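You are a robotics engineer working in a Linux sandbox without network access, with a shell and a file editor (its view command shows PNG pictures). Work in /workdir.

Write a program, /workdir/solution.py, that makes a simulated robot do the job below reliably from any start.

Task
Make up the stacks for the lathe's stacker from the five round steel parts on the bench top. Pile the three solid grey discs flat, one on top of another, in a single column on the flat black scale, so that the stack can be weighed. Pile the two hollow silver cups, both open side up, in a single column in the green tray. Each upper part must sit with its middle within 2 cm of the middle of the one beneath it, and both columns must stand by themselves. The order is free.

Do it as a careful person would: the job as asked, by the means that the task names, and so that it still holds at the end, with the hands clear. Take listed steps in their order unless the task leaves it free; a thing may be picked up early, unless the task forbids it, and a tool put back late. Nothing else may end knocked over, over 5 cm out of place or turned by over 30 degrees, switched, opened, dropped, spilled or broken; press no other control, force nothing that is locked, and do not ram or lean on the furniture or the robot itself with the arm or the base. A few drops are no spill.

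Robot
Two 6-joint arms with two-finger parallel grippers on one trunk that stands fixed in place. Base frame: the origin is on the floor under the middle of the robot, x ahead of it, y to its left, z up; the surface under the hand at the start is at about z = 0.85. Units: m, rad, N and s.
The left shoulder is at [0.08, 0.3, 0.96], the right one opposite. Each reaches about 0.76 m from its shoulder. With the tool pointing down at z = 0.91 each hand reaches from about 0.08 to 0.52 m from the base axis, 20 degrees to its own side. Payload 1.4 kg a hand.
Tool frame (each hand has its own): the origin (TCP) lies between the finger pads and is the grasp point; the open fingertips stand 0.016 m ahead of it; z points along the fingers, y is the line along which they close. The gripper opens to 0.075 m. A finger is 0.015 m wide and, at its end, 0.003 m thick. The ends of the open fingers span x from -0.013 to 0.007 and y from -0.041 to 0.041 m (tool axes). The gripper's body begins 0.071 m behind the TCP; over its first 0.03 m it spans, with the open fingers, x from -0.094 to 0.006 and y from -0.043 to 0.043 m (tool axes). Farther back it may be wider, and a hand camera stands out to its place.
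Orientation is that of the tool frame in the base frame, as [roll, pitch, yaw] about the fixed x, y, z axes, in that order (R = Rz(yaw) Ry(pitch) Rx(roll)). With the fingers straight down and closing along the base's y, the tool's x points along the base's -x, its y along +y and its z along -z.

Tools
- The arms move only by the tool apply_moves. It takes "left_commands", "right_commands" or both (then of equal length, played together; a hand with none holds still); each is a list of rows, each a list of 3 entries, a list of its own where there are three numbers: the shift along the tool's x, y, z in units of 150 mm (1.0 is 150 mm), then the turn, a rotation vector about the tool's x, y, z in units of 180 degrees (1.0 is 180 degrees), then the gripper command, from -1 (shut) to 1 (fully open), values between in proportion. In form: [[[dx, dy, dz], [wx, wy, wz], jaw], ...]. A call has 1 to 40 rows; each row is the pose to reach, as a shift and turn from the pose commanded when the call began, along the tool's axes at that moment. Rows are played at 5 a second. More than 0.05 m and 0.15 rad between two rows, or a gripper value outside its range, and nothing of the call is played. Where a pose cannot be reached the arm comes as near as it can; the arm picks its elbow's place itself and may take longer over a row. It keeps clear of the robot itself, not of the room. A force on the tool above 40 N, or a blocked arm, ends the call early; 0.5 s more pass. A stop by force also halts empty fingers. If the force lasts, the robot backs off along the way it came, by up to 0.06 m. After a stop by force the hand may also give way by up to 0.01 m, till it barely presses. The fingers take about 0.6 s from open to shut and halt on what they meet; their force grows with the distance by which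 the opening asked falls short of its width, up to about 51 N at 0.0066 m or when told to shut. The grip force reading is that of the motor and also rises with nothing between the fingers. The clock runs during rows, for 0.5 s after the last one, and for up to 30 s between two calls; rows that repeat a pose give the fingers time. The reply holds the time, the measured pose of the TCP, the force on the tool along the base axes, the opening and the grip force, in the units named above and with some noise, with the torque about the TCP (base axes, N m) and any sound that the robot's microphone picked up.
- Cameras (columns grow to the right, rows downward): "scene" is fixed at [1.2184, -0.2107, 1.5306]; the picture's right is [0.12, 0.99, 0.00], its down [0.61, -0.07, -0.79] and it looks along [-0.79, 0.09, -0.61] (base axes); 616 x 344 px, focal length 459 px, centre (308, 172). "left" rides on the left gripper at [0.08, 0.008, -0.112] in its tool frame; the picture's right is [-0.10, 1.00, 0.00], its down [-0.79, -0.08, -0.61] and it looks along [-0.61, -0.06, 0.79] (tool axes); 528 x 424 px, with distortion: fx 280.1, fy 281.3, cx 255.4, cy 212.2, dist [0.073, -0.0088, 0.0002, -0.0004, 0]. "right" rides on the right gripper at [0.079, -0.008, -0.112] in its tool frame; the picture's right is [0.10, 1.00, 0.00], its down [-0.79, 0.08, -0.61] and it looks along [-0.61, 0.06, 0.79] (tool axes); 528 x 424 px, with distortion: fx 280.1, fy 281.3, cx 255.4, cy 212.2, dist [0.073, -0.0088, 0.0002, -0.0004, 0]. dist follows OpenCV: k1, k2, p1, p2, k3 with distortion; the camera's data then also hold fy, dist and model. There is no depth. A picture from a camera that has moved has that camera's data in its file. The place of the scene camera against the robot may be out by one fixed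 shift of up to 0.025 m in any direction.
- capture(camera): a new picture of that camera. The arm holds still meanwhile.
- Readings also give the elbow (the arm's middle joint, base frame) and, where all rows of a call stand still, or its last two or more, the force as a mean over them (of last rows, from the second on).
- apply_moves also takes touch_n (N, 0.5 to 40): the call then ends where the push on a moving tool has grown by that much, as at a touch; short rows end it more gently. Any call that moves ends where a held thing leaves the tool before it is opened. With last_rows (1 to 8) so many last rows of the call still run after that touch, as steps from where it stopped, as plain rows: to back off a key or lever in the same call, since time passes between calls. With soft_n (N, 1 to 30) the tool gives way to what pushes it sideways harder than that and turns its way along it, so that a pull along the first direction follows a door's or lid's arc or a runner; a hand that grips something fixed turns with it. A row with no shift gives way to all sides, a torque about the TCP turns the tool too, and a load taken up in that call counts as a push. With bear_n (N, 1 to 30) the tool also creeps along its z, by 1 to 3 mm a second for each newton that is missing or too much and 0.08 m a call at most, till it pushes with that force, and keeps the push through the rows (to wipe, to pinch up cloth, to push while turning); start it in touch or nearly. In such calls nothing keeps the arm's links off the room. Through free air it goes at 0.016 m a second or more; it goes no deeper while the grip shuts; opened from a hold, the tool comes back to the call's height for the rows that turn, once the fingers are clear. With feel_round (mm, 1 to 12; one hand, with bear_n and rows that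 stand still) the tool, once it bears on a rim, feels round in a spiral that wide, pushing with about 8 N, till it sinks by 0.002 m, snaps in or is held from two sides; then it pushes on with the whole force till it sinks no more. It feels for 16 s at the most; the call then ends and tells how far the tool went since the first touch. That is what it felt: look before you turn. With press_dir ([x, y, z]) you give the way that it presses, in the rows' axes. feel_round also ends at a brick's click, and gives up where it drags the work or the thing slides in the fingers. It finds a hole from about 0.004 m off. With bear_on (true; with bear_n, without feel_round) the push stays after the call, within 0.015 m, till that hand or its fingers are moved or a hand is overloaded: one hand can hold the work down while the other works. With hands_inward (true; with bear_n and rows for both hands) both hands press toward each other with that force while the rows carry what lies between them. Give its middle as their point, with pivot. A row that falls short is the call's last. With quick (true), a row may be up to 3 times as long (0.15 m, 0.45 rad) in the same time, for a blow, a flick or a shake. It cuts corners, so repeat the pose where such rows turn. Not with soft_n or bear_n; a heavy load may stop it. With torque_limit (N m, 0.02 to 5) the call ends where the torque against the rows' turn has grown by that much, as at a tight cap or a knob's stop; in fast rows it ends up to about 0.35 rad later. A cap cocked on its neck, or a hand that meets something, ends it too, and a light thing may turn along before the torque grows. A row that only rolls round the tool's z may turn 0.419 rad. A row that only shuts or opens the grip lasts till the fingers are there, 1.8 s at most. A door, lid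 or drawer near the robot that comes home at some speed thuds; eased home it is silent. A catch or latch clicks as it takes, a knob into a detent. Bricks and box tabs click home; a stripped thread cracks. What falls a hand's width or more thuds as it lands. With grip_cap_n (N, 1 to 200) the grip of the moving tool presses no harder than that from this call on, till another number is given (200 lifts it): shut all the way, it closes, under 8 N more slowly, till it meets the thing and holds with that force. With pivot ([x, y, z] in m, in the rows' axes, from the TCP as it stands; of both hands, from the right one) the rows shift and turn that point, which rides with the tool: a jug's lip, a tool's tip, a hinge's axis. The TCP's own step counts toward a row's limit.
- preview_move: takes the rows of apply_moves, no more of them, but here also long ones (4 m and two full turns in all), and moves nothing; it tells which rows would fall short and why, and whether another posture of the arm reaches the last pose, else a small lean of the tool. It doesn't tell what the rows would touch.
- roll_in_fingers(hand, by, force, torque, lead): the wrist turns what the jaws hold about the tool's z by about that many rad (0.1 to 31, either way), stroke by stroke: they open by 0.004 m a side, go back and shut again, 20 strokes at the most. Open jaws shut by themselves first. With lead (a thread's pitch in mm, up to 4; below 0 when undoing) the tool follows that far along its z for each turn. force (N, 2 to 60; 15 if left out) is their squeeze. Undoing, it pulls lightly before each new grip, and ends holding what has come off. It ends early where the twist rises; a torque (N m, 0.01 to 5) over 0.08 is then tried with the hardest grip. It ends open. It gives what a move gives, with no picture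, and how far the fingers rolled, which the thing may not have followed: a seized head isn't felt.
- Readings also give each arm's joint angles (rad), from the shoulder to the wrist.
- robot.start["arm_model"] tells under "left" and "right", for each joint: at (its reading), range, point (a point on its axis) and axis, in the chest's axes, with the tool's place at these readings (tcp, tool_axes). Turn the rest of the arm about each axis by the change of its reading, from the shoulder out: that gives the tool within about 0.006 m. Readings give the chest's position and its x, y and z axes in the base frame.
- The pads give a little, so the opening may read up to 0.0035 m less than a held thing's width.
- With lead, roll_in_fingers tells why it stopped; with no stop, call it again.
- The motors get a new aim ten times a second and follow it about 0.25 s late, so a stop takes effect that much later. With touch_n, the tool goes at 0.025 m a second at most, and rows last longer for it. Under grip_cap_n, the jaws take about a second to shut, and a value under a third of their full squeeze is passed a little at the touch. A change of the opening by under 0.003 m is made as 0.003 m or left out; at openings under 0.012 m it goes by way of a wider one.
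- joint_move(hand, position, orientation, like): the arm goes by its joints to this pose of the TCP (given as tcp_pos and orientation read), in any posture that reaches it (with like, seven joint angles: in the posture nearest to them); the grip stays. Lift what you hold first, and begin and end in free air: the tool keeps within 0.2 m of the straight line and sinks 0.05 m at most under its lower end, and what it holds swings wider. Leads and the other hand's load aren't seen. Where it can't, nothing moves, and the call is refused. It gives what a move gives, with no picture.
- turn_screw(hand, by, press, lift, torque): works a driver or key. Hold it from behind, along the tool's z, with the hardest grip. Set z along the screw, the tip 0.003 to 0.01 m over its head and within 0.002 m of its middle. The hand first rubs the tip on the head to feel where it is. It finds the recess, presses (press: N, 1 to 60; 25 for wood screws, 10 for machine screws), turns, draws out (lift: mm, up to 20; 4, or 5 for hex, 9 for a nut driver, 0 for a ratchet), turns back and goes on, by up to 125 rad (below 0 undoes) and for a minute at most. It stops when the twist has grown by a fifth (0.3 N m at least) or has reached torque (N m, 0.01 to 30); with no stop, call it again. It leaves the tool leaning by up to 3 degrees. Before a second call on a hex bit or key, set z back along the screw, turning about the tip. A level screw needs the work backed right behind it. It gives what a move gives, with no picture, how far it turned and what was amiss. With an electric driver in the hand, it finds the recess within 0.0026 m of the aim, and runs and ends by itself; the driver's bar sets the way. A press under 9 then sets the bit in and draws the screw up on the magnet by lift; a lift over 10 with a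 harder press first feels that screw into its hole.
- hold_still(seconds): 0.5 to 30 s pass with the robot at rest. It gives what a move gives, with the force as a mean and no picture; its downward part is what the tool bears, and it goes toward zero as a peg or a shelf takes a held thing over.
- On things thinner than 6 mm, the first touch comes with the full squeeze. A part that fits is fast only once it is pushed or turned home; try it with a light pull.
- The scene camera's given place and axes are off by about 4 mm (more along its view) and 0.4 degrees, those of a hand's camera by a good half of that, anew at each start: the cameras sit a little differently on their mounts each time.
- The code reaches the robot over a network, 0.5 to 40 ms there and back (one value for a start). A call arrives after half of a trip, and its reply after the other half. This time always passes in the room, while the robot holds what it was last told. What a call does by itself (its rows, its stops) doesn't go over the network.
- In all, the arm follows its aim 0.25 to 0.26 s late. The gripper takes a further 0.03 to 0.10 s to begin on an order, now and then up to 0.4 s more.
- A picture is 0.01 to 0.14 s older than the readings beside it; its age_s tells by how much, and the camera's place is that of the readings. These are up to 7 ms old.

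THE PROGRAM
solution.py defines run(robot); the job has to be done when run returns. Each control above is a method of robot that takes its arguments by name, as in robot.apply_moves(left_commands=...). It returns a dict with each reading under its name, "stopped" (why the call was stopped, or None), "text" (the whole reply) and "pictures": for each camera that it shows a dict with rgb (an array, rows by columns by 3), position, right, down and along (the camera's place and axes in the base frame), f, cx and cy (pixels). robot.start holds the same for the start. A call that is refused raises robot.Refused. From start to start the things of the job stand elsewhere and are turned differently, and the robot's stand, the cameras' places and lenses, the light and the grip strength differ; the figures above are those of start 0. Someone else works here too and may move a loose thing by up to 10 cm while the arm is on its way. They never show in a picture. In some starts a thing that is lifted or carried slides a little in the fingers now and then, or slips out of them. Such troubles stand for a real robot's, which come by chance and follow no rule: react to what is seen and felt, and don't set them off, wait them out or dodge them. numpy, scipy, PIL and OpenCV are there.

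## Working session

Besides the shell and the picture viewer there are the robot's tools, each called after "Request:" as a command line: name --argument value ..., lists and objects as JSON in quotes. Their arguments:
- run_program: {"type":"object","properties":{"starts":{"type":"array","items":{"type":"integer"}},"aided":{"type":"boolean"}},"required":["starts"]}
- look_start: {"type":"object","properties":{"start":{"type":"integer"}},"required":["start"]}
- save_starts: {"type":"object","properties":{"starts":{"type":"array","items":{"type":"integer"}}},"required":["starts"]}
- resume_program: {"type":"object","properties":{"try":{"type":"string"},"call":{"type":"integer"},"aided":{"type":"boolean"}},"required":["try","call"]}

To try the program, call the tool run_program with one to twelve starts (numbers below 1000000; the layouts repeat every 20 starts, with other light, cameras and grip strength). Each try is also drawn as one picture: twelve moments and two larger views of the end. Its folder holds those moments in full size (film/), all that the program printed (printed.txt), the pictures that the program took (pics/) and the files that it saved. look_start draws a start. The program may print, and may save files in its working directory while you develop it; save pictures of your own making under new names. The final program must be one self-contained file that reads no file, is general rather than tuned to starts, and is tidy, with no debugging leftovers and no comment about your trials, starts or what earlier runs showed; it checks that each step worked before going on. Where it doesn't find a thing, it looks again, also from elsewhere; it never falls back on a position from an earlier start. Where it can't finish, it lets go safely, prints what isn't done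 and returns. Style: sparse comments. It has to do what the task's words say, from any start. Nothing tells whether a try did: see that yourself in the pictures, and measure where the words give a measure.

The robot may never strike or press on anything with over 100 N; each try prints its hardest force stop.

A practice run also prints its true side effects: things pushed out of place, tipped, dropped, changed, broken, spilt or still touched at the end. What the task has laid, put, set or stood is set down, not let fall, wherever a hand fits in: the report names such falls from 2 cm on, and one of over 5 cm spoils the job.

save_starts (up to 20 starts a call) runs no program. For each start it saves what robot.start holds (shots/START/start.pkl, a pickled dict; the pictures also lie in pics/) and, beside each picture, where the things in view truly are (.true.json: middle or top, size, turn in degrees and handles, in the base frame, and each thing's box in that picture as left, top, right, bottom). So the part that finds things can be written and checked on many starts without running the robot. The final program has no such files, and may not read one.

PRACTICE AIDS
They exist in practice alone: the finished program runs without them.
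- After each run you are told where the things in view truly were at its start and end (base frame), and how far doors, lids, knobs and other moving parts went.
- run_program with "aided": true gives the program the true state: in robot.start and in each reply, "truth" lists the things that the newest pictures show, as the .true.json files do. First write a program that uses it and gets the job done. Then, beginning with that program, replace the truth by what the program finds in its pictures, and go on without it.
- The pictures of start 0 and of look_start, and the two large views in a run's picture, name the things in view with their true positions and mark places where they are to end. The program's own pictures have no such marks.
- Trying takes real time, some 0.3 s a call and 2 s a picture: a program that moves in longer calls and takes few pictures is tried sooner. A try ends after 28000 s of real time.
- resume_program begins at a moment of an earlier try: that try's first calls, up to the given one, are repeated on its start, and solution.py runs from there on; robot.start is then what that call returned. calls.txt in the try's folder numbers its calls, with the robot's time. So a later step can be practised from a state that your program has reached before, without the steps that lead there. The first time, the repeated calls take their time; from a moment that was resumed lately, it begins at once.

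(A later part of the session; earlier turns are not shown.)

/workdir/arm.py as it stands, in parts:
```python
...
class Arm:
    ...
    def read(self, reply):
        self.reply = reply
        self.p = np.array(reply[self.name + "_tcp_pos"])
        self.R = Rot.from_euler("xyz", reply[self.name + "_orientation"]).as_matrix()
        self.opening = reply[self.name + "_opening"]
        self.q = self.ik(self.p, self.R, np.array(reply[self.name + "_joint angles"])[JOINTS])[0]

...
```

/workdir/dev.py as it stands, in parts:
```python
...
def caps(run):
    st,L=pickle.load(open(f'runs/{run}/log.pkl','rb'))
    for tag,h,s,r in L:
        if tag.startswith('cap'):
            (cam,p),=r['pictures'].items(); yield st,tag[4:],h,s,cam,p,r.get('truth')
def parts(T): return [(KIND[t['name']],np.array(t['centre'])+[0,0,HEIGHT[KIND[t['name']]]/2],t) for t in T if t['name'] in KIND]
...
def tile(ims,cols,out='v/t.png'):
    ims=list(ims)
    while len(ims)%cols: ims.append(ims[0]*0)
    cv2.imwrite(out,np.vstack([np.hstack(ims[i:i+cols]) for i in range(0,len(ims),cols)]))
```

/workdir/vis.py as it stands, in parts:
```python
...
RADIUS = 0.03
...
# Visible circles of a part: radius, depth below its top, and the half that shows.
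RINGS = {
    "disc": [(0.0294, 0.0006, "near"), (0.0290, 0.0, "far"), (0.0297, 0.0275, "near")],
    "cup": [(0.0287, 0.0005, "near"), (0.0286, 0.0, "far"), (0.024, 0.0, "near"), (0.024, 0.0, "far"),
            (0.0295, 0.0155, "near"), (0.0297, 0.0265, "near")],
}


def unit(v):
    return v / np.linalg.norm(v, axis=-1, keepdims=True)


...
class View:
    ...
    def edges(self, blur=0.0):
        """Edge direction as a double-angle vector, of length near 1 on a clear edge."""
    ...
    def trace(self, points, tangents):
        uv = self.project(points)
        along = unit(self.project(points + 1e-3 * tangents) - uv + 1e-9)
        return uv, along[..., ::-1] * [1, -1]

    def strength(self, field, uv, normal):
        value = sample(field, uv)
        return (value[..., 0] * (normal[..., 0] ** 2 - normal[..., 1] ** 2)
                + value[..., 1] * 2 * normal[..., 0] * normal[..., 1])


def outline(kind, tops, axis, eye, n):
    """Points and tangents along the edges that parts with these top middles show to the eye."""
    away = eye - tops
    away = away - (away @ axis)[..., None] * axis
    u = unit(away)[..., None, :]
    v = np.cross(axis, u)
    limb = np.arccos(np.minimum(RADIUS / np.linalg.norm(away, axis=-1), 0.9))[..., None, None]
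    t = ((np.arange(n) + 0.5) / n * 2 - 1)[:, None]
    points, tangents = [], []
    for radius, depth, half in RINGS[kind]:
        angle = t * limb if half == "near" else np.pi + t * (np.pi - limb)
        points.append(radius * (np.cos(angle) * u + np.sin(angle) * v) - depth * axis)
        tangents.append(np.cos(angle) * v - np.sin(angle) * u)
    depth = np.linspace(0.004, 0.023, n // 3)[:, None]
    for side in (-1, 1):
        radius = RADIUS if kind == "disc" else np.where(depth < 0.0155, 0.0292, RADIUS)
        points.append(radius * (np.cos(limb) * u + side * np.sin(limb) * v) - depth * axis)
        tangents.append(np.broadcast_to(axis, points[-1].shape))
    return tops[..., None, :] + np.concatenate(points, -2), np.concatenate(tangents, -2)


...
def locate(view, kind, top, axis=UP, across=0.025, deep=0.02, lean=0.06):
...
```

View /workdir/v/t.png

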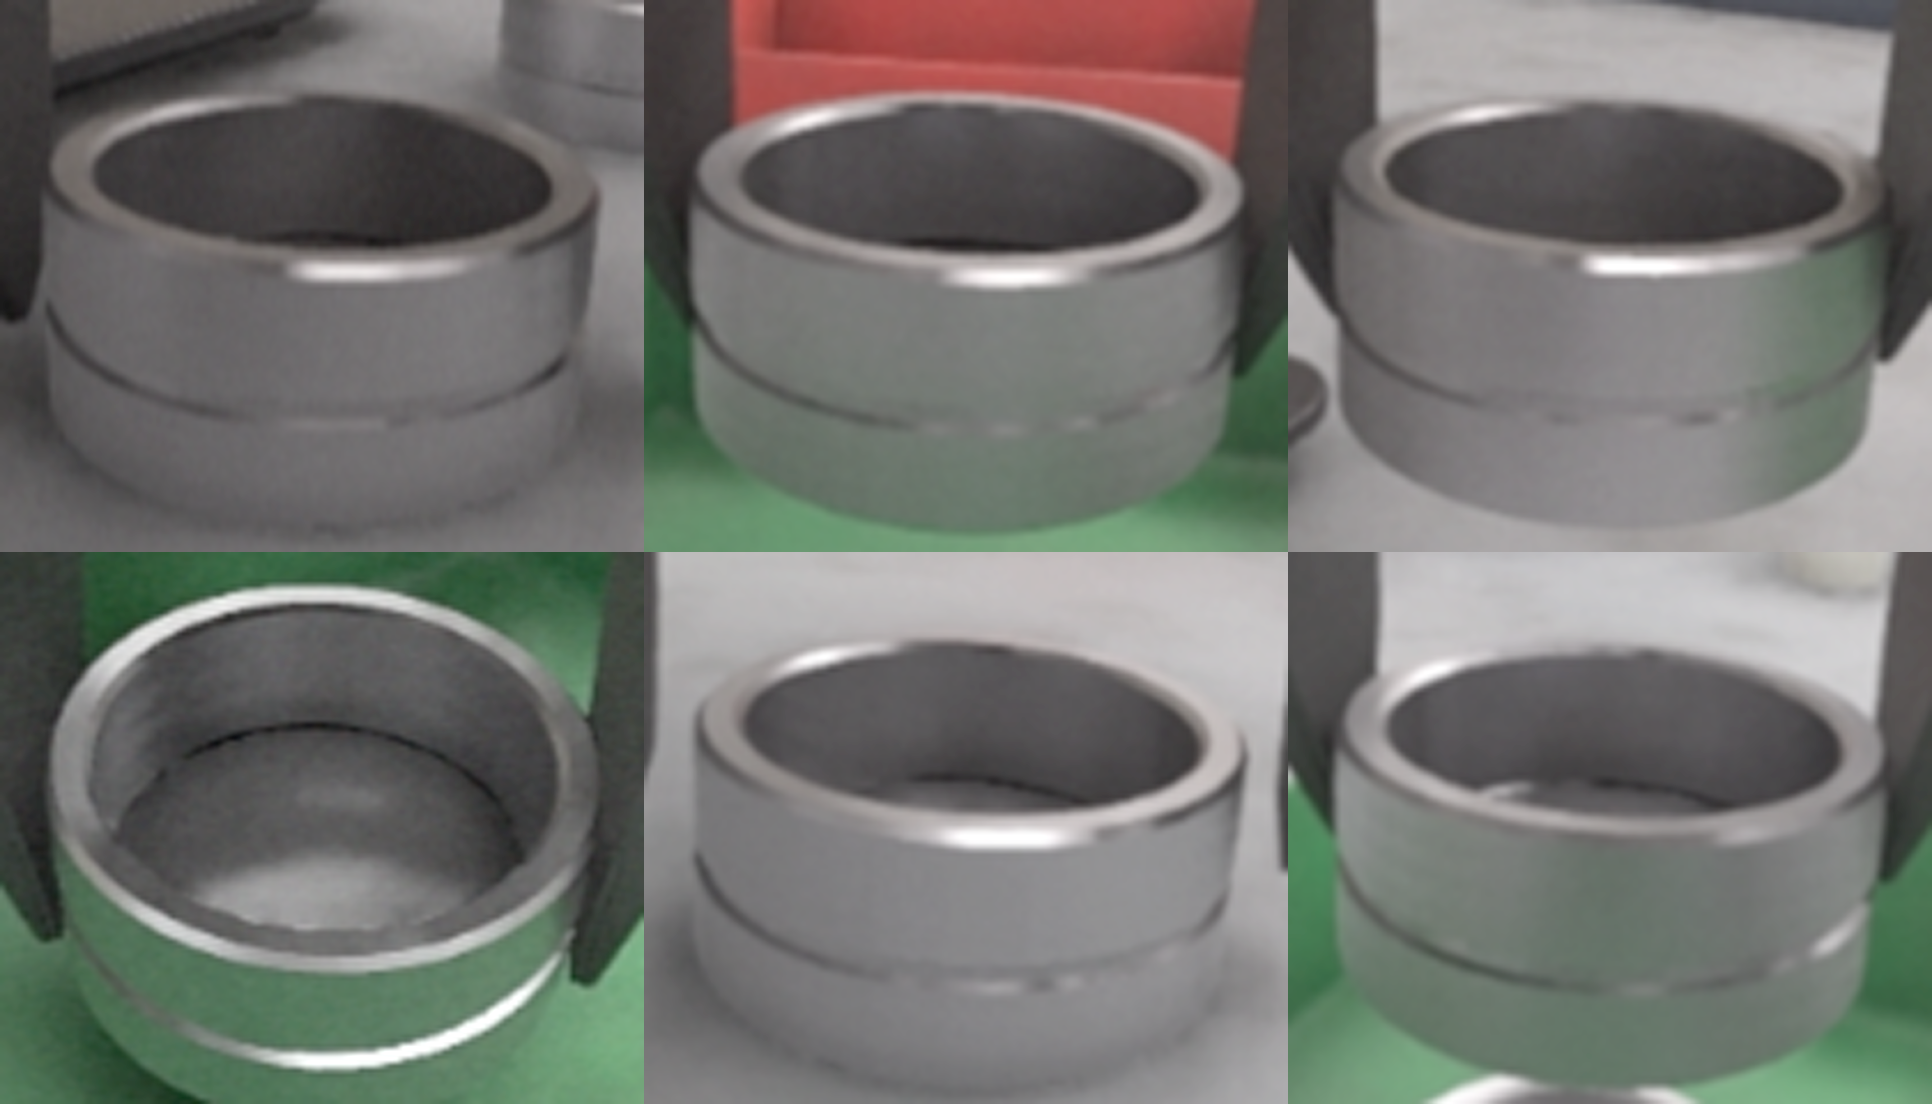

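```bash
cd /workdir; python3 - <<'E'
import re
s=open('vis.py').read()
a=s.index('RINGS = {'); b=s.index('def unit')
s=s[:a]+'''RINGS = {
    "disc": [(0.0300, 0.0012, "near"), (0.0288, 0.0, "near"), (0.0290, 0.0, "far"), (0.0297, 0.0275, "near")],
    "cup": [(0.0300, 0.0010, "near"), (0.0290, 0.0, "near"), (0.0293, 0.0, "far"), (0.0253, 0.0, "near"), (0.025, 0.0007, "far"),
            (0.0300, 0.0155, "near"), (0.0297, 0.0265, "near")],
}


'''+s[b:]
s=s.replace('''        radius = RADIUS if kind == "disc" else np.where(depth < 0.0155, 0.0292, RADIUS)
        points.append(radius * (''','''        points.append(RADIUS * (''')
open('vis.py','w').write(s)
E
cat > /tmp/g.py <<'E'
import sys; sys.path.insert(0,'/workdir')
from dev import *
import vis
D={'disc':[],'cup':[]}
for run in ('005_start2','005_start3','005_start5'):
  for st,tag,h,s,cam,p,T in caps(run):
    if cam=='scene' or tag in('set','carry','stop'): continue
    v=View(p); kind,top,t=sorted(parts(T),key=lambda x:np.linalg.norm(x[1]-s['p']))[0]
    sc,top2,ax,info=locate(v,kind,top)
    if sc>.3: D[kind].append([v,top2,ax])
import matplotlib
E
cat > /tmp/g.py <<'E'
import sys; sys.path.insert(0,'/workdir')
from dev import *
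import vis
D={'disc':[],'cup':[]}
for run in ('005_start2','005_start3','005_start5'):
  for st,tag,h,s,cam,p,T in caps(run):
    if cam=='scene' or tag in('set','carry','stop'): continue
    v=View(p); kind,top,t=sorted(parts(T),key=lambda x:np.linalg.norm(x[1]-s['p']))[0]
    sc,top2,ax,info=locate(v,kind,top); v.fields.pop(2.0)
    if sc>.3: D[kind].append([v,top2,ax])
ims=[]
for kind in D:
    R0=list(RINGS[kind]); rs=np.arange(.021,.033,.0002); ds=np.arange(-.003,.031,.0002)
    for half in('near','far'):
        M=np.zeros((len(ds),len(rs)))
        for v,top,ax in D[kind]:
            away=v.eye-top; away-=away@ax*ax; u=unit(away); w=np.cross(ax,u); limb=np.arccos(.03/np.linalg.norm(away))
            t=(np.arange(24)+.5)/12-1; a=(t*limb if half=='near' else np.pi+t*(np.pi-limb))[:,None]
            P=top+rs[None,:,None,None]*(np.cos(a)*u+np.sin(a)*w)-ds[:,None,None,None]*ax
            uv,n=v.trace(P,np.cos(a)*w-np.sin(a)*u)
            M+=v.strength(v.edges(),uv,n).mean(-1)
        M/=len(D[kind])
        from scipy.ndimage import maximum_filter
        for i,j in zip(*np.where((M==maximum_filter(M,5))&(M>.25))): print(kind,half,round(rs[j],4),round(ds[i],4),round(M[i,j],2))
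        ims.append(cv2.resize(cv2.applyColorMap((np.clip(M,0,.85)*300).astype(np.uint8),cv2.COLORMAP_JET),None,fx=5,fy=5,interpolation=0))
tile(ims,4)
E
python3 /tmp/g.py
```

```text
disc near 0.0286 0.0 0.71
disc near 0.0298 0.0012 0.73
disc near 0.0298 0.0272 0.62
disc far 0.0292 0.0002 0.7
cup near 0.0304 -0.0004 0.67
cup near 0.0288 0.0002 0.72
cup near 0.0254 0.0004 0.59
cup near 0.0298 0.0012 0.7
cup near 0.028 0.0018 0.64
cup near 0.0238 0.0038 0.42
cup near 0.0296 0.0138 0.49
cup near 0.029 0.015 0.51
cup near 0.03 0.0162 0.55
cup near 0.0302 0.0216 0.29
cup near 0.0276 0.025 0.25
cup near 0.0298 0.0262 0.46
cup far 0.0258 -0.001 0.62
cup far 0.029 -0.0002 0.7
cup far 0.0254 0.0006 0.64
cup far 0.021 0.018 0.3
```

View /workdir/v/t.png

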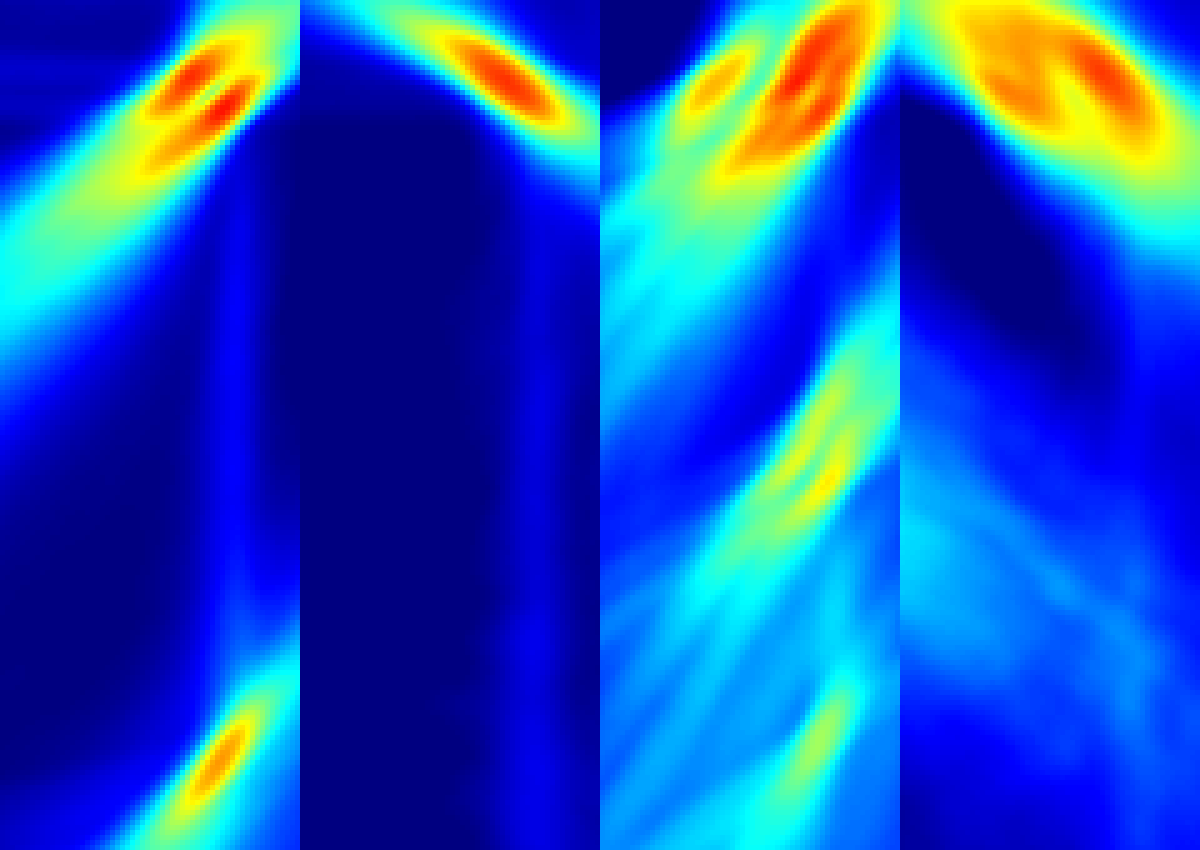

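```bash
cd /workdir && ls -la && cat arm.py && cat vis.py
```

```text
total 72
drwxr-xr-x  7 agent agent 4096 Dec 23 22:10 .
drwxr-xr-x 22 root  root  4096 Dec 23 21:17 ..
-rw-r--r--  1 agent agent 5019 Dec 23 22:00 arm.py
-rw-r--r--  1 agent agent 3945 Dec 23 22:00 collect.py
-rw-r--r--  1 agent agent 1292 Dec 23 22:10 dev.py
-rw-r--r--  1 agent agent 1111 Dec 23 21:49 kin.py
drwxr-xr-x  2 agent agent 4096 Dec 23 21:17 pics
drwxr-xr-x  9 agent agent 4096 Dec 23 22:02 runs
-rw-r--r--  1 agent agent  719 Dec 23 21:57 sheet.py
drwxr-xr-x 21 agent agent 4096 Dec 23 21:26 shots
-rw-r--r--  1 agent agent 8964 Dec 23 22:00 solution.py
drwxr-xr-x  3 agent agent 4096 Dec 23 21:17 start0
drwxr-xr-x  2 agent agent 4096 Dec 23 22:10 v
-rw-r--r--  1 agent agent 6454 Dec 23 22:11 vis.py
import numpy as np
from scipy.spatial.transform import Rotation as Rot

UP = np.array([0.0, 0.0, 1.0])
JOINTS = [0, 1, 3, 4, 5, 6]
FRICTION = np.array([0.004, 0.012, 0.009, 0.008, 0.005, 0.005])
SOFTNESS = np.array([0.0, 1 / 80, 1 / 80, 1 / 12, 1 / 12, 1 / 12])


def turn(v):
    return Rot.from_rotvec(v).as_matrix()


def turn_of(R):
    return Rot.from_matrix(R).as_rotvec()


def hand_axes(heading, tilt):
    c, s, C, S = np.cos(heading), np.sin(heading), np.cos(tilt), np.sin(tilt)
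    return np.array([[-C * c, -C * s, -S], [-s, c, 0], [S * c, S * s, -C]]).T


class Stopped(Exception):
    pass


class Arm:
    def __init__(self, robot, name):
        self.robot, self.name = robot, name
        start = robot.start
        model, chest = start["arm_model"][name], np.array(start["chest position"])
        self.at = np.array(model["at"])[JOINTS]
        self.points = np.array(model["point"])[JOINTS] + chest
        axes = np.array(model["axis"])[JOINTS]
        self.axes = axes / np.linalg.norm(axes, axis=1, keepdims=True)
        self.limits = np.array(model["range"])[JOINTS].T
        self.tcp = np.array(model["tcp"]) + chest
        self.tool = turn(turn_of(np.array(model["tool_axes"]).T))
        self.jaw, self.load, self.bias = 1.0, 0.0, np.zeros(6)
        self.read(start)
        self.command = self.q.copy()

    def read(self, reply):
        self.reply = reply
        self.p = np.array(reply[self.name + "_tcp_pos"])
        self.R = Rot.from_euler("xyz", reply[self.name + "_orientation"]).as_matrix()
        self.opening = reply[self.name + "_opening"]
        self.q = self.ik(self.p, self.R, np.array(reply[self.name + "_joint angles"])[JOINTS])[0]

    def fk(self, q):
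        R, t, axes, points = np.eye(3), np.zeros(3), [], []
        for Q, axis, point in zip(turn(self.axes * (q - self.at)[:, None]), self.axes, self.points):
            axes.append(R @ axis)
            points.append(R @ point + t)
            t, R = t + R @ (point - Q @ point), R @ Q
        p = R @ self.tcp + t
        return p, R @ self.tool, np.vstack([np.cross(axes, p - np.array(points)).T, np.array(axes).T])

    def ik(self, p, R, q):
        q = np.array(q, float)
        weight = np.array([1, 1, 1, 0.1, 0.1, 0.1])
        for _ in range(30):
            at, axes, J = self.fk(q)
            e, J = np.r_[p - at, turn_of(R @ axes.T)] * weight, J * weight[:, None]
            if np.abs(e).max() < 1e-5:
                break
            step = np.linalg.solve(J.T @ J + 1e-6 * np.eye(6), J.T @ e)
            q += step * min(1.0, 0.4 / np.abs(step).max())
            q[2] = max(q[2], 0.3)
        return q, np.abs(e).max() < 1e-3

    def sag(self, q, load):
        return -load * SOFTNESS * self.fk(q)[2][2]

    def play(self, commands, **options):
        p, R, _ = self.fk(self.command)
        rows = []
        for q in commands:
            at, axes, _ = self.fk(q)
            rows.append([(R.T @ (at - p) / 0.15).tolist(), (turn_of(R.T @ axes) / np.pi).tolist(), self.jaw])
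        reply = self.robot.apply_moves(**{self.name + "_commands": rows}, **options)
        self.read(reply)
        self.command = commands[-1].copy()
        if reply["stopped"]:
            self.command = self.q.copy()
            raise Stopped(reply["stopped"])

    def move(self, p, R, step=0.02, load=None, learn=True):
        load = self.load if load is None else load
        shift, spin = p - self.p, turn_of(R @ self.R.T)
        n = min(38, max(2, int(max(np.linalg.norm(shift) / step, np.linalg.norm(spin) / 0.08)) + 1))
        q, commands = self.q, []
        lead = self.command - q + self.sag(q, self.load) + self.bias
        for t in np.arange(1, n + 1) / n:
            new = self.ik(self.p + t * shift, turn(t * spin) @ self.R, q)[0]
            way = np.clip((new - q) / 0.001, -1, 1)
            lead += np.abs(way) * (np.sign(way) * FRICTION - lead)
            q = new
            command = q + lead - self.bias - self.sag(q, self.load + t * (load - self.load))
            commands.append(np.clip(command, self.limits[0] + 0.02, self.limits[1] - 0.02))
        before, self.load = self.q, load
        self.play(commands + commands[-1:])
        if learn:
            lag = self.q - self.command - self.sag(self.q, load) - self.bias
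            moved = np.abs(self.q - before) > 0.004
            excess = lag - np.clip(lag, -FRICTION, FRICTION)
            self.bias += 0.7 * np.where(moved & (np.abs(way) > 0.99), lag + lead, excess)

    def settle(self, p, R, tolerance=0.002):
        for _ in range(4):
            self.move(p, R, 0.012)
            if np.abs(p - self.p).max() < tolerance:
                break

    def jump(self, p, R):
        self.read(self.robot.joint_move(hand=self.name, position=p.tolist(),
                                        orientation=Rot.from_matrix(R).as_euler("xyz").tolist()))
        self.command = self.ik(p, R, self.q)[0]
        self.bias[:] = 0

    def grip(self, jaw):
        self.jaw = jaw
        self.play([self.command] * 6)
import cv2
import numpy as np
from arm import *

RADIUS = 0.03
HEIGHT = {"disc": 0.028, "cup": 0.027}
# Visible circles of a part: radius, depth below its top, and the half that shows.
RINGS = {
    "disc": [(0.0300, 0.0012, "near"), (0.0288, 0.0, "near"), (0.0290, 0.0, "far"), (0.0297, 0.0275, "near")],
    "cup": [(0.0300, 0.0010, "near"), (0.0290, 0.0, "near"), (0.0293, 0.0, "far"), (0.0253, 0.0, "near"), (0.025, 0.0007, "far"),
            (0.0300, 0.0155, "near"), (0.0297, 0.0265, "near")],
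}


def unit(v):
    return v / np.linalg.norm(v, axis=-1, keepdims=True)


def sample(image, uv):
    flat = uv.reshape(-1, 2).astype(np.float32)
    pad = -len(flat) % 1024
    grid = np.vstack([flat, np.zeros((pad, 2), np.float32)]).reshape(-1, 1024, 2)
    out = cv2.remap(image, grid, None, cv2.INTER_LINEAR)
    return out.reshape(len(flat) + pad, -1)[:len(flat)].reshape(uv.shape[:-1] + image.shape[2:])


class View:
    def __init__(self, picture):
        self.rgb = picture["rgb"].astype(np.float32)
        self.eye = np.array(picture["position"], float)
        self.axes = turn(turn_of(np.array([picture["right"], picture["down"], picture["along"]]).T))
        self.focal = np.array([picture["f"], picture.get("fy", picture["f"])])
        self.centre = np.array([picture["cx"], picture["cy"]])
        self.dist = np.array(picture.get("dist", np.zeros(5)), float)
        self.fields = {}

    def project(self, points):
        local = (points - self.eye) @ self.axes
        xy = local[..., :2] / np.maximum(local[..., 2:], 0.01)
        r2 = np.minimum((xy * xy).sum(-1, keepdims=True), 2.0)
        return xy * (1 + r2 * (self.dist[0] + r2 * self.dist[1])) * self.focal + self.centre

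    def edges(self, blur=0.0):
        """Edge direction as a double-angle vector, of length near 1 on a clear edge."""
        if blur not in self.fields:
            if blur:
                self.fields[blur] = cv2.GaussianBlur(self.edges(), (0, 0), blur)
            else:
                image = cv2.GaussianBlur(self.rgb, (0, 0), 0.7)
                gx, gy = (cv2.Scharr(image, -1, *d) / 32 for d in ((1, 0), (0, 1)))
                xx, yy, xy = (gx * gx).mean(2), (gy * gy).mean(2), (gx * gy).mean(2)
                self.floor = 4 * np.percentile(xx + yy, 35) + 4
                self.tensor = np.dstack([xx - yy, 2 * xy])
                self.fields[blur] = self.tensor / (np.sqrt(xx + yy + self.floor) * (np.sqrt(xx + yy) + np.sqrt(self.floor)))[..., None]
        return self.fields[blur]

    def trace(self, points, tangents):
        uv = self.project(points)
        along = unit(self.project(points + 1e-3 * tangents) - uv + 1e-9)
        return uv, along[..., ::-1] * [1, -1]

    def strength(self, field, uv, normal):
        value = sample(field, uv)
        return (value[..., 0] * (normal[..., 0] ** 2 - normal[..., 1] ** 2)
                + value[..., 1] * 2 * normal[..., 0] * normal[..., 1])


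def outline(kind, tops, axis, eye, n):
    """Points and tangents along the edges that parts with these top middles show to the eye."""
    away = eye - tops
    away = away - (away @ axis)[..., None] * axis
    u = unit(away)[..., None, :]
    v = np.cross(axis, u)
    limb = np.arccos(np.minimum(RADIUS / np.linalg.norm(away, axis=-1), 0.9))[..., None, None]
    t = ((np.arange(n) + 0.5) / n * 2 - 1)[:, None]
    points, tangents = [], []
    for radius, depth, half in RINGS[kind]:
        angle = t * limb if half == "near" else np.pi + t * (np.pi - limb)
        points.append(radius * (np.cos(angle) * u + np.sin(angle) * v) - depth * axis)
        tangents.append(np.cos(angle) * v - np.sin(angle) * u)
    depth = np.linspace(0.004, 0.023, n // 3)[:, None]
    for side in (-1, 1):
        points.append(RADIUS * (np.cos(limb) * u + side * np.sin(limb) * v) - depth * axis)
        tangents.append(np.broadcast_to(axis, points[-1].shape))
    return tops[..., None, :] + np.concatenate(points, -2), np.concatenate(tangents, -2)


def match(view, kind, tops, axis=UP, blur=0.0, n=9):
    uv, normal = view.trace(*outline(kind, tops, axis, view.eye, n))
    return view.strength(view.edges(blur), uv, normal).mean(-1)


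def fit_edges(view, shape, spread, widths=(3, 3, 2, 2, 1.5, 1, 1, 1)):
    """Pulls shape(x) onto the picture's edges; x starts at zero, with this prior spread."""
    x = np.zeros(len(spread))
    field = view.edges()
    for width in widths:
        uv, normal = view.trace(*shape(x))
        J = np.stack([((view.project(shape(x + 0.01 * d)[0]) - uv) * normal).sum(-1) * 100
                      for d in np.diag(spread)], -1)
        t = np.linspace(-2.5, 2.5, 21) * width
        at = uv[:, None] + t[:, None] * normal[:, None]
        raw = np.maximum(view.strength(view.tensor, at, normal[:, None]), 0)
        pull = raw * np.exp(-0.5 * (t / width) ** 2) + 1e-6
        miss = (pull * t).sum(1) / pull.sum(1)
        sure = pull.max(1) / (pull.max(1) + 2 * view.floor)
        weight = sure / (1 + (miss / width) ** 2) / (0.5 + width) ** 2
        info = J.T @ (J * weight[:, None]) + np.eye(len(x))
        x += 1.4 * spread * np.linalg.solve(info, J.T @ (weight * miss) - x / spread)
    uv, normal = view.trace(*shape(x))
    return x, view.strength(field, uv, normal), info / np.outer(spread, spread)


def fit_part(view, kind, top, axis, lean):
    def pose(x):
        return top + x[:3], turn([x[3], x[4], 0]) @ axis
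    x, seen, info = fit_edges(view, lambda x: outline(kind, *pose(x), view.eye, 24),
                              np.array([0.02, 0.02, 0.02, lean, lean]))
    return (seen.mean(), *pose(x), info)


def peaks(points, scores, gap, count):
    found, scores = [], scores.copy()
    for _ in range(count):
        best = scores.argmax()
        found.append(points[best])
        scores[np.linalg.norm(points - points[best], axis=1) < gap] = -1
    return found


def locate(view, kind, top, axis=UP, across=0.025, deep=0.02, lean=0.06):
    ray = unit(top - view.eye)
    side = unit(np.cross(ray, axis))
    pixel = np.linalg.norm(top - view.eye) / view.focal[0]
    step = max(0.0012, 2 * pixel)
    a = np.arange(-across, across + 1e-6, step)
    grid = np.stack(np.meshgrid(a, a, np.linspace(-deep, deep, 5)), -1).reshape(-1, 3)
    tops = top + grid @ np.array([side, np.cross(ray, side), ray])
    scores = match(view, kind, tops, axis, blur=2.0)
    return max((fit_part(view, kind, t, axis, lean) for t in peaks(tops, scores, 0.006, 4)), key=lambda f: f[0])
```

```bash
cd /workdir && cat collect.py && cat dev.py && cat /tmp/e.py; ls runs runs/005_start2 | head -80
```

```text
import pickle
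LOG=[]
def run(robot):
    try: run2(robot)
    finally: pickle.dump((robot.start,LOG),open('log.pkl','wb'))
def run2(robot):
    A={h:Arm(robot,h) for h in('left','right')}
    play=Arm.play
    def lp(s,c,**k):
        q0=s.q
        try: play(s,c,**k)
        finally: LOG.append(('play',s.name,dict(q0=q0,q=s.q,c=c[-1],load=s.load,bias=s.bias.copy()),{k:v for k,v in s.reply.items() if k not in('truth','text')}))
    Arm.play=lp
    mv=Arm.move
    def lm(s,p,R,*a,**k):
        mv(s,p,R,*a,**k); print('   mv',s.name,np.round(p,3),np.round((s.p-p)*1000,1),np.round(np.degrees(turn_of(R.T@s.R)),1),np.round(s.bias*1000),s.reply[s.name+'_ft_force'])
    Arm.move=lm
    def cap(a,tag,cam=None):
        r=robot.capture(camera=cam or a.name); LOG.append(('cap '+tag,a.name,dict(q=a.q,p=a.p,R=a.R,load=a.load,opening=a.opening),r))
        print('cap',tag,a.opening,[(t['centre'],t['tilt']) for t in r['truth'] if t['name'] in('steel billet','turned bearing cup') and np.linalg.norm(np.array(t['centre'])-a.p)<.09])
        return r['truth']
    def az(h,p): return np.arctan2(p[1]-(.3 if h=='left' else -.3),p[0]-.06)
    def ok(a,p,th):
        q,good=a.ik(p,hand_axes(az(a.name,p),th),[0,.5,1.2,.9,1.57,0])
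        return good and q[2]>.7 and q[3]<1.45
    for a in A.values(): a.move(a.p+[0,0,.07],a.R)
    home={h:(np.array([.25,.36*s,1.02]),hand_axes(.3*s,.3)) for h,s in(('left',1),('right',-1))}
    for h in A: A[h].jump(*home[h])
    for h,name,dest,W in(('left','steel billet','parts scale pan',6.1),('right','turned bearing cup','pass tray',2.8)):
        a=A[h]; sh=np.array([.06,.3 if h=='left' else -.3])
        for attempt in range(6):
          try:
            a.jump(*home[h]); T=cap(a,'survey','scene')
            d=np.array([t['top'] for t in T if t['name']==dest and 'top' in t][0])
            items=sorted([np.array(t['centre']) for t in T if t['name']==name],key=lambda c:np.linalg.norm(c[:2]-sh))
            done=[c for c in items if np.linalg.norm(c[:2]-d[:2])<.03]; items=[c for c in items if np.linalg.norm(c[:2]-d[:2])>=.03]
            if not items: break
            c=items[0];k=len(done)
            g=np.r_[c[:2],c[2]+.011]; e=d+[0,0,.025+k*.0275]
            th=next(t for t in np.radians(np.arange(10,70,2)) if ok(a,g,t) and ok(a,g+[0,0,.03],t) and ok(a,e+[0,0,.03],t))
            psi=az(h,g); R=hand_axes(psi,th); f=np.array([np.cos(psi),np.sin(psi),0]); print('=====',name,c,np.degrees(th))
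            a.jump(g+[0,0,.12]-.08*f,hand_axes(psi,th-.1)); a.move(g+[0,0,.11]-.07*f,R); T=cap(a,'look')
            c2=min([np.array(t['centre']) for t in T if t['name']==name],key=lambda x:np.linalg.norm(x-c))
            if np.linalg.norm(c2-c)>.003: print('MOVED',c2); continue
            a.settle(g+[0,0,.04]-.005*f,R); T=cap(a,'hover')
            c2=min([np.array(t['centre']) for t in T if t['name']==name],key=lambda x:np.linalg.norm(x-c))
            if np.linalg.norm(c2-c)>.003: print('MOVED',c2); a.move(a.p+[0,0,.06]-.05*f,R); continue
            a.move(g,R,.01); cap(a,'down')
            a.grip(-1.); 
            if a.opening<.05: raise Stopped('missed')
            up=max(.955,e[2]+.04)
            a.move(a.p+[0,0,.015],R,.005,load=W,learn=False)
            a.move(np.r_[g[:2]-.04*f[:2],up],R); cap(a,'lift')
            R=hand_axes(az(h,e),th); f=np.array([np.cos(az(h,e)),np.sin(az(h,e)),0])
            a.move(np.r_[e[:2]-.015*f[:2],up],R); cap(a,'carry')
            a.settle(e+[0,0,.02],R); cap(a,'above')
            a.move(e+[0,0,.004],R,.005,learn=False)
            a.move(a.p-[0,0,.002],a.R,.0005,load=0.,learn=False); a.bias*=0; cap(a,'set')
            a.grip(1.); print('opened',a.p)
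            a.move(a.p+[0,0,.06]-.02*f,R); cap(a,'away')
          except Stopped as x:
            print('STOP',x); a.load=0.; a.bias*=0; a.grip(1.); cap(a,'stop'); a.move(np.r_[a.p[:2]-.1*(a.p[:2]-sh),max(a.p[2],.97)],a.R)
        a.jump(*home[h])
    cap(a,'end','scene')
import pickle,cv2,numpy as np
from vis import *
np.set_printoptions(suppress=True,linewidth=220,precision=4)
KIND={'steel billet':'disc','turned bearing cup':'cup'}
def caps(run):
    st,L=pickle.load(open(f'runs/{run}/log.pkl','rb'))
    for tag,h,s,r in L:
        if tag.startswith('cap'):
            (cam,p),=r['pictures'].items(); yield st,tag[4:],h,s,cam,p,r.get('truth')
def parts(T): return [(KIND[t['name']],np.array(t['centre'])+[0,0,HEIGHT[KIND[t['name']]]/2],t) for t in T if t['name'] in KIND]
def crop(view,kind,top,axis,txt,size=300,extra=()):
    uv=view.project(outline(kind,top,axis,view.eye,24)[0]); c=uv.mean(0); w=max(np.ptp(uv,axis=0).max()*1.5,20); k=size/w
    s=-1 if np.any(view.dist) else 1
    M=np.array([[s*k,0,size/2-s*k*c[0]],[0,s*k,size/2-s*k*c[1]]])
    im=cv2.warpAffine(view.rgb[:,:,::-1].astype(np.uint8),M,(size,size),flags=cv2.INTER_CUBIC)
    for q in uv@M[:,:2].T+M[:,2]: cv2.circle(im,(int(q[0]*8),int(q[1]*8)),8,(0,0,255),-1,cv2.LINE_AA,3)
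    for i,t in enumerate(txt.split('\n')): cv2.putText(im,t,(3,14+15*i),0,.45,(0,255,255),1,cv2.LINE_AA)
    return im
def tile(ims,cols,out='v/t.png'):
    ims=list(ims)
    while len(ims)%cols: ims.append(ims[0]*0)
    cv2.imwrite(out,np.vstack([np.hstack(ims[i:i+cols]) for i in range(0,len(ims),cols)]))
import sys,time; sys.path.insert(0,'/workdir')
from dev import *
for run in sys.argv[1:]:
  ims=[]
  for st,tag,h,s,cam,p,T in caps(run):
    if cam=='scene' or tag in('set','carry','stop'): continue
    v=View(p); P=sorted(parts(T),key=lambda x:np.linalg.norm(x[1]-s['p']))
    kind,top,t=P[0]
    t0=time.time(); sc,top2,ax,info=locate(v,kind,top)
    e=np.degrees(np.cross(ax,UP)); Rc=turn(np.cross(ax,UP)); pe=top-(s['p']+Rc@(top2-s['p']))
    f=unit(s['R'][:,2]*[1,1,0]); l=np.cross(UP,f); B=np.array([f,l,UP])
    print(run,h,f'{tag:6s}',kind,round(sc,2),'q',np.round(s['q'][:4],2),'rot(f,l)',np.round(B@e,1)[:2],'tcp err',np.round(B@pe*1000,1),t['tilt'],round(time.time()-t0,2))
    ims.append(crop(v,kind,top2,ax,f'{tag} {sc:.2f}'))
  tile(ims,6,f'v/{run}.png')
runs:
002_start0
003_start0
003_start5
004_start0
005_start2
005_start3
005_start5

runs/005_start2:
calls.txt
film
film.png
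log.pkl
pics
printed.txt
solution.py
```

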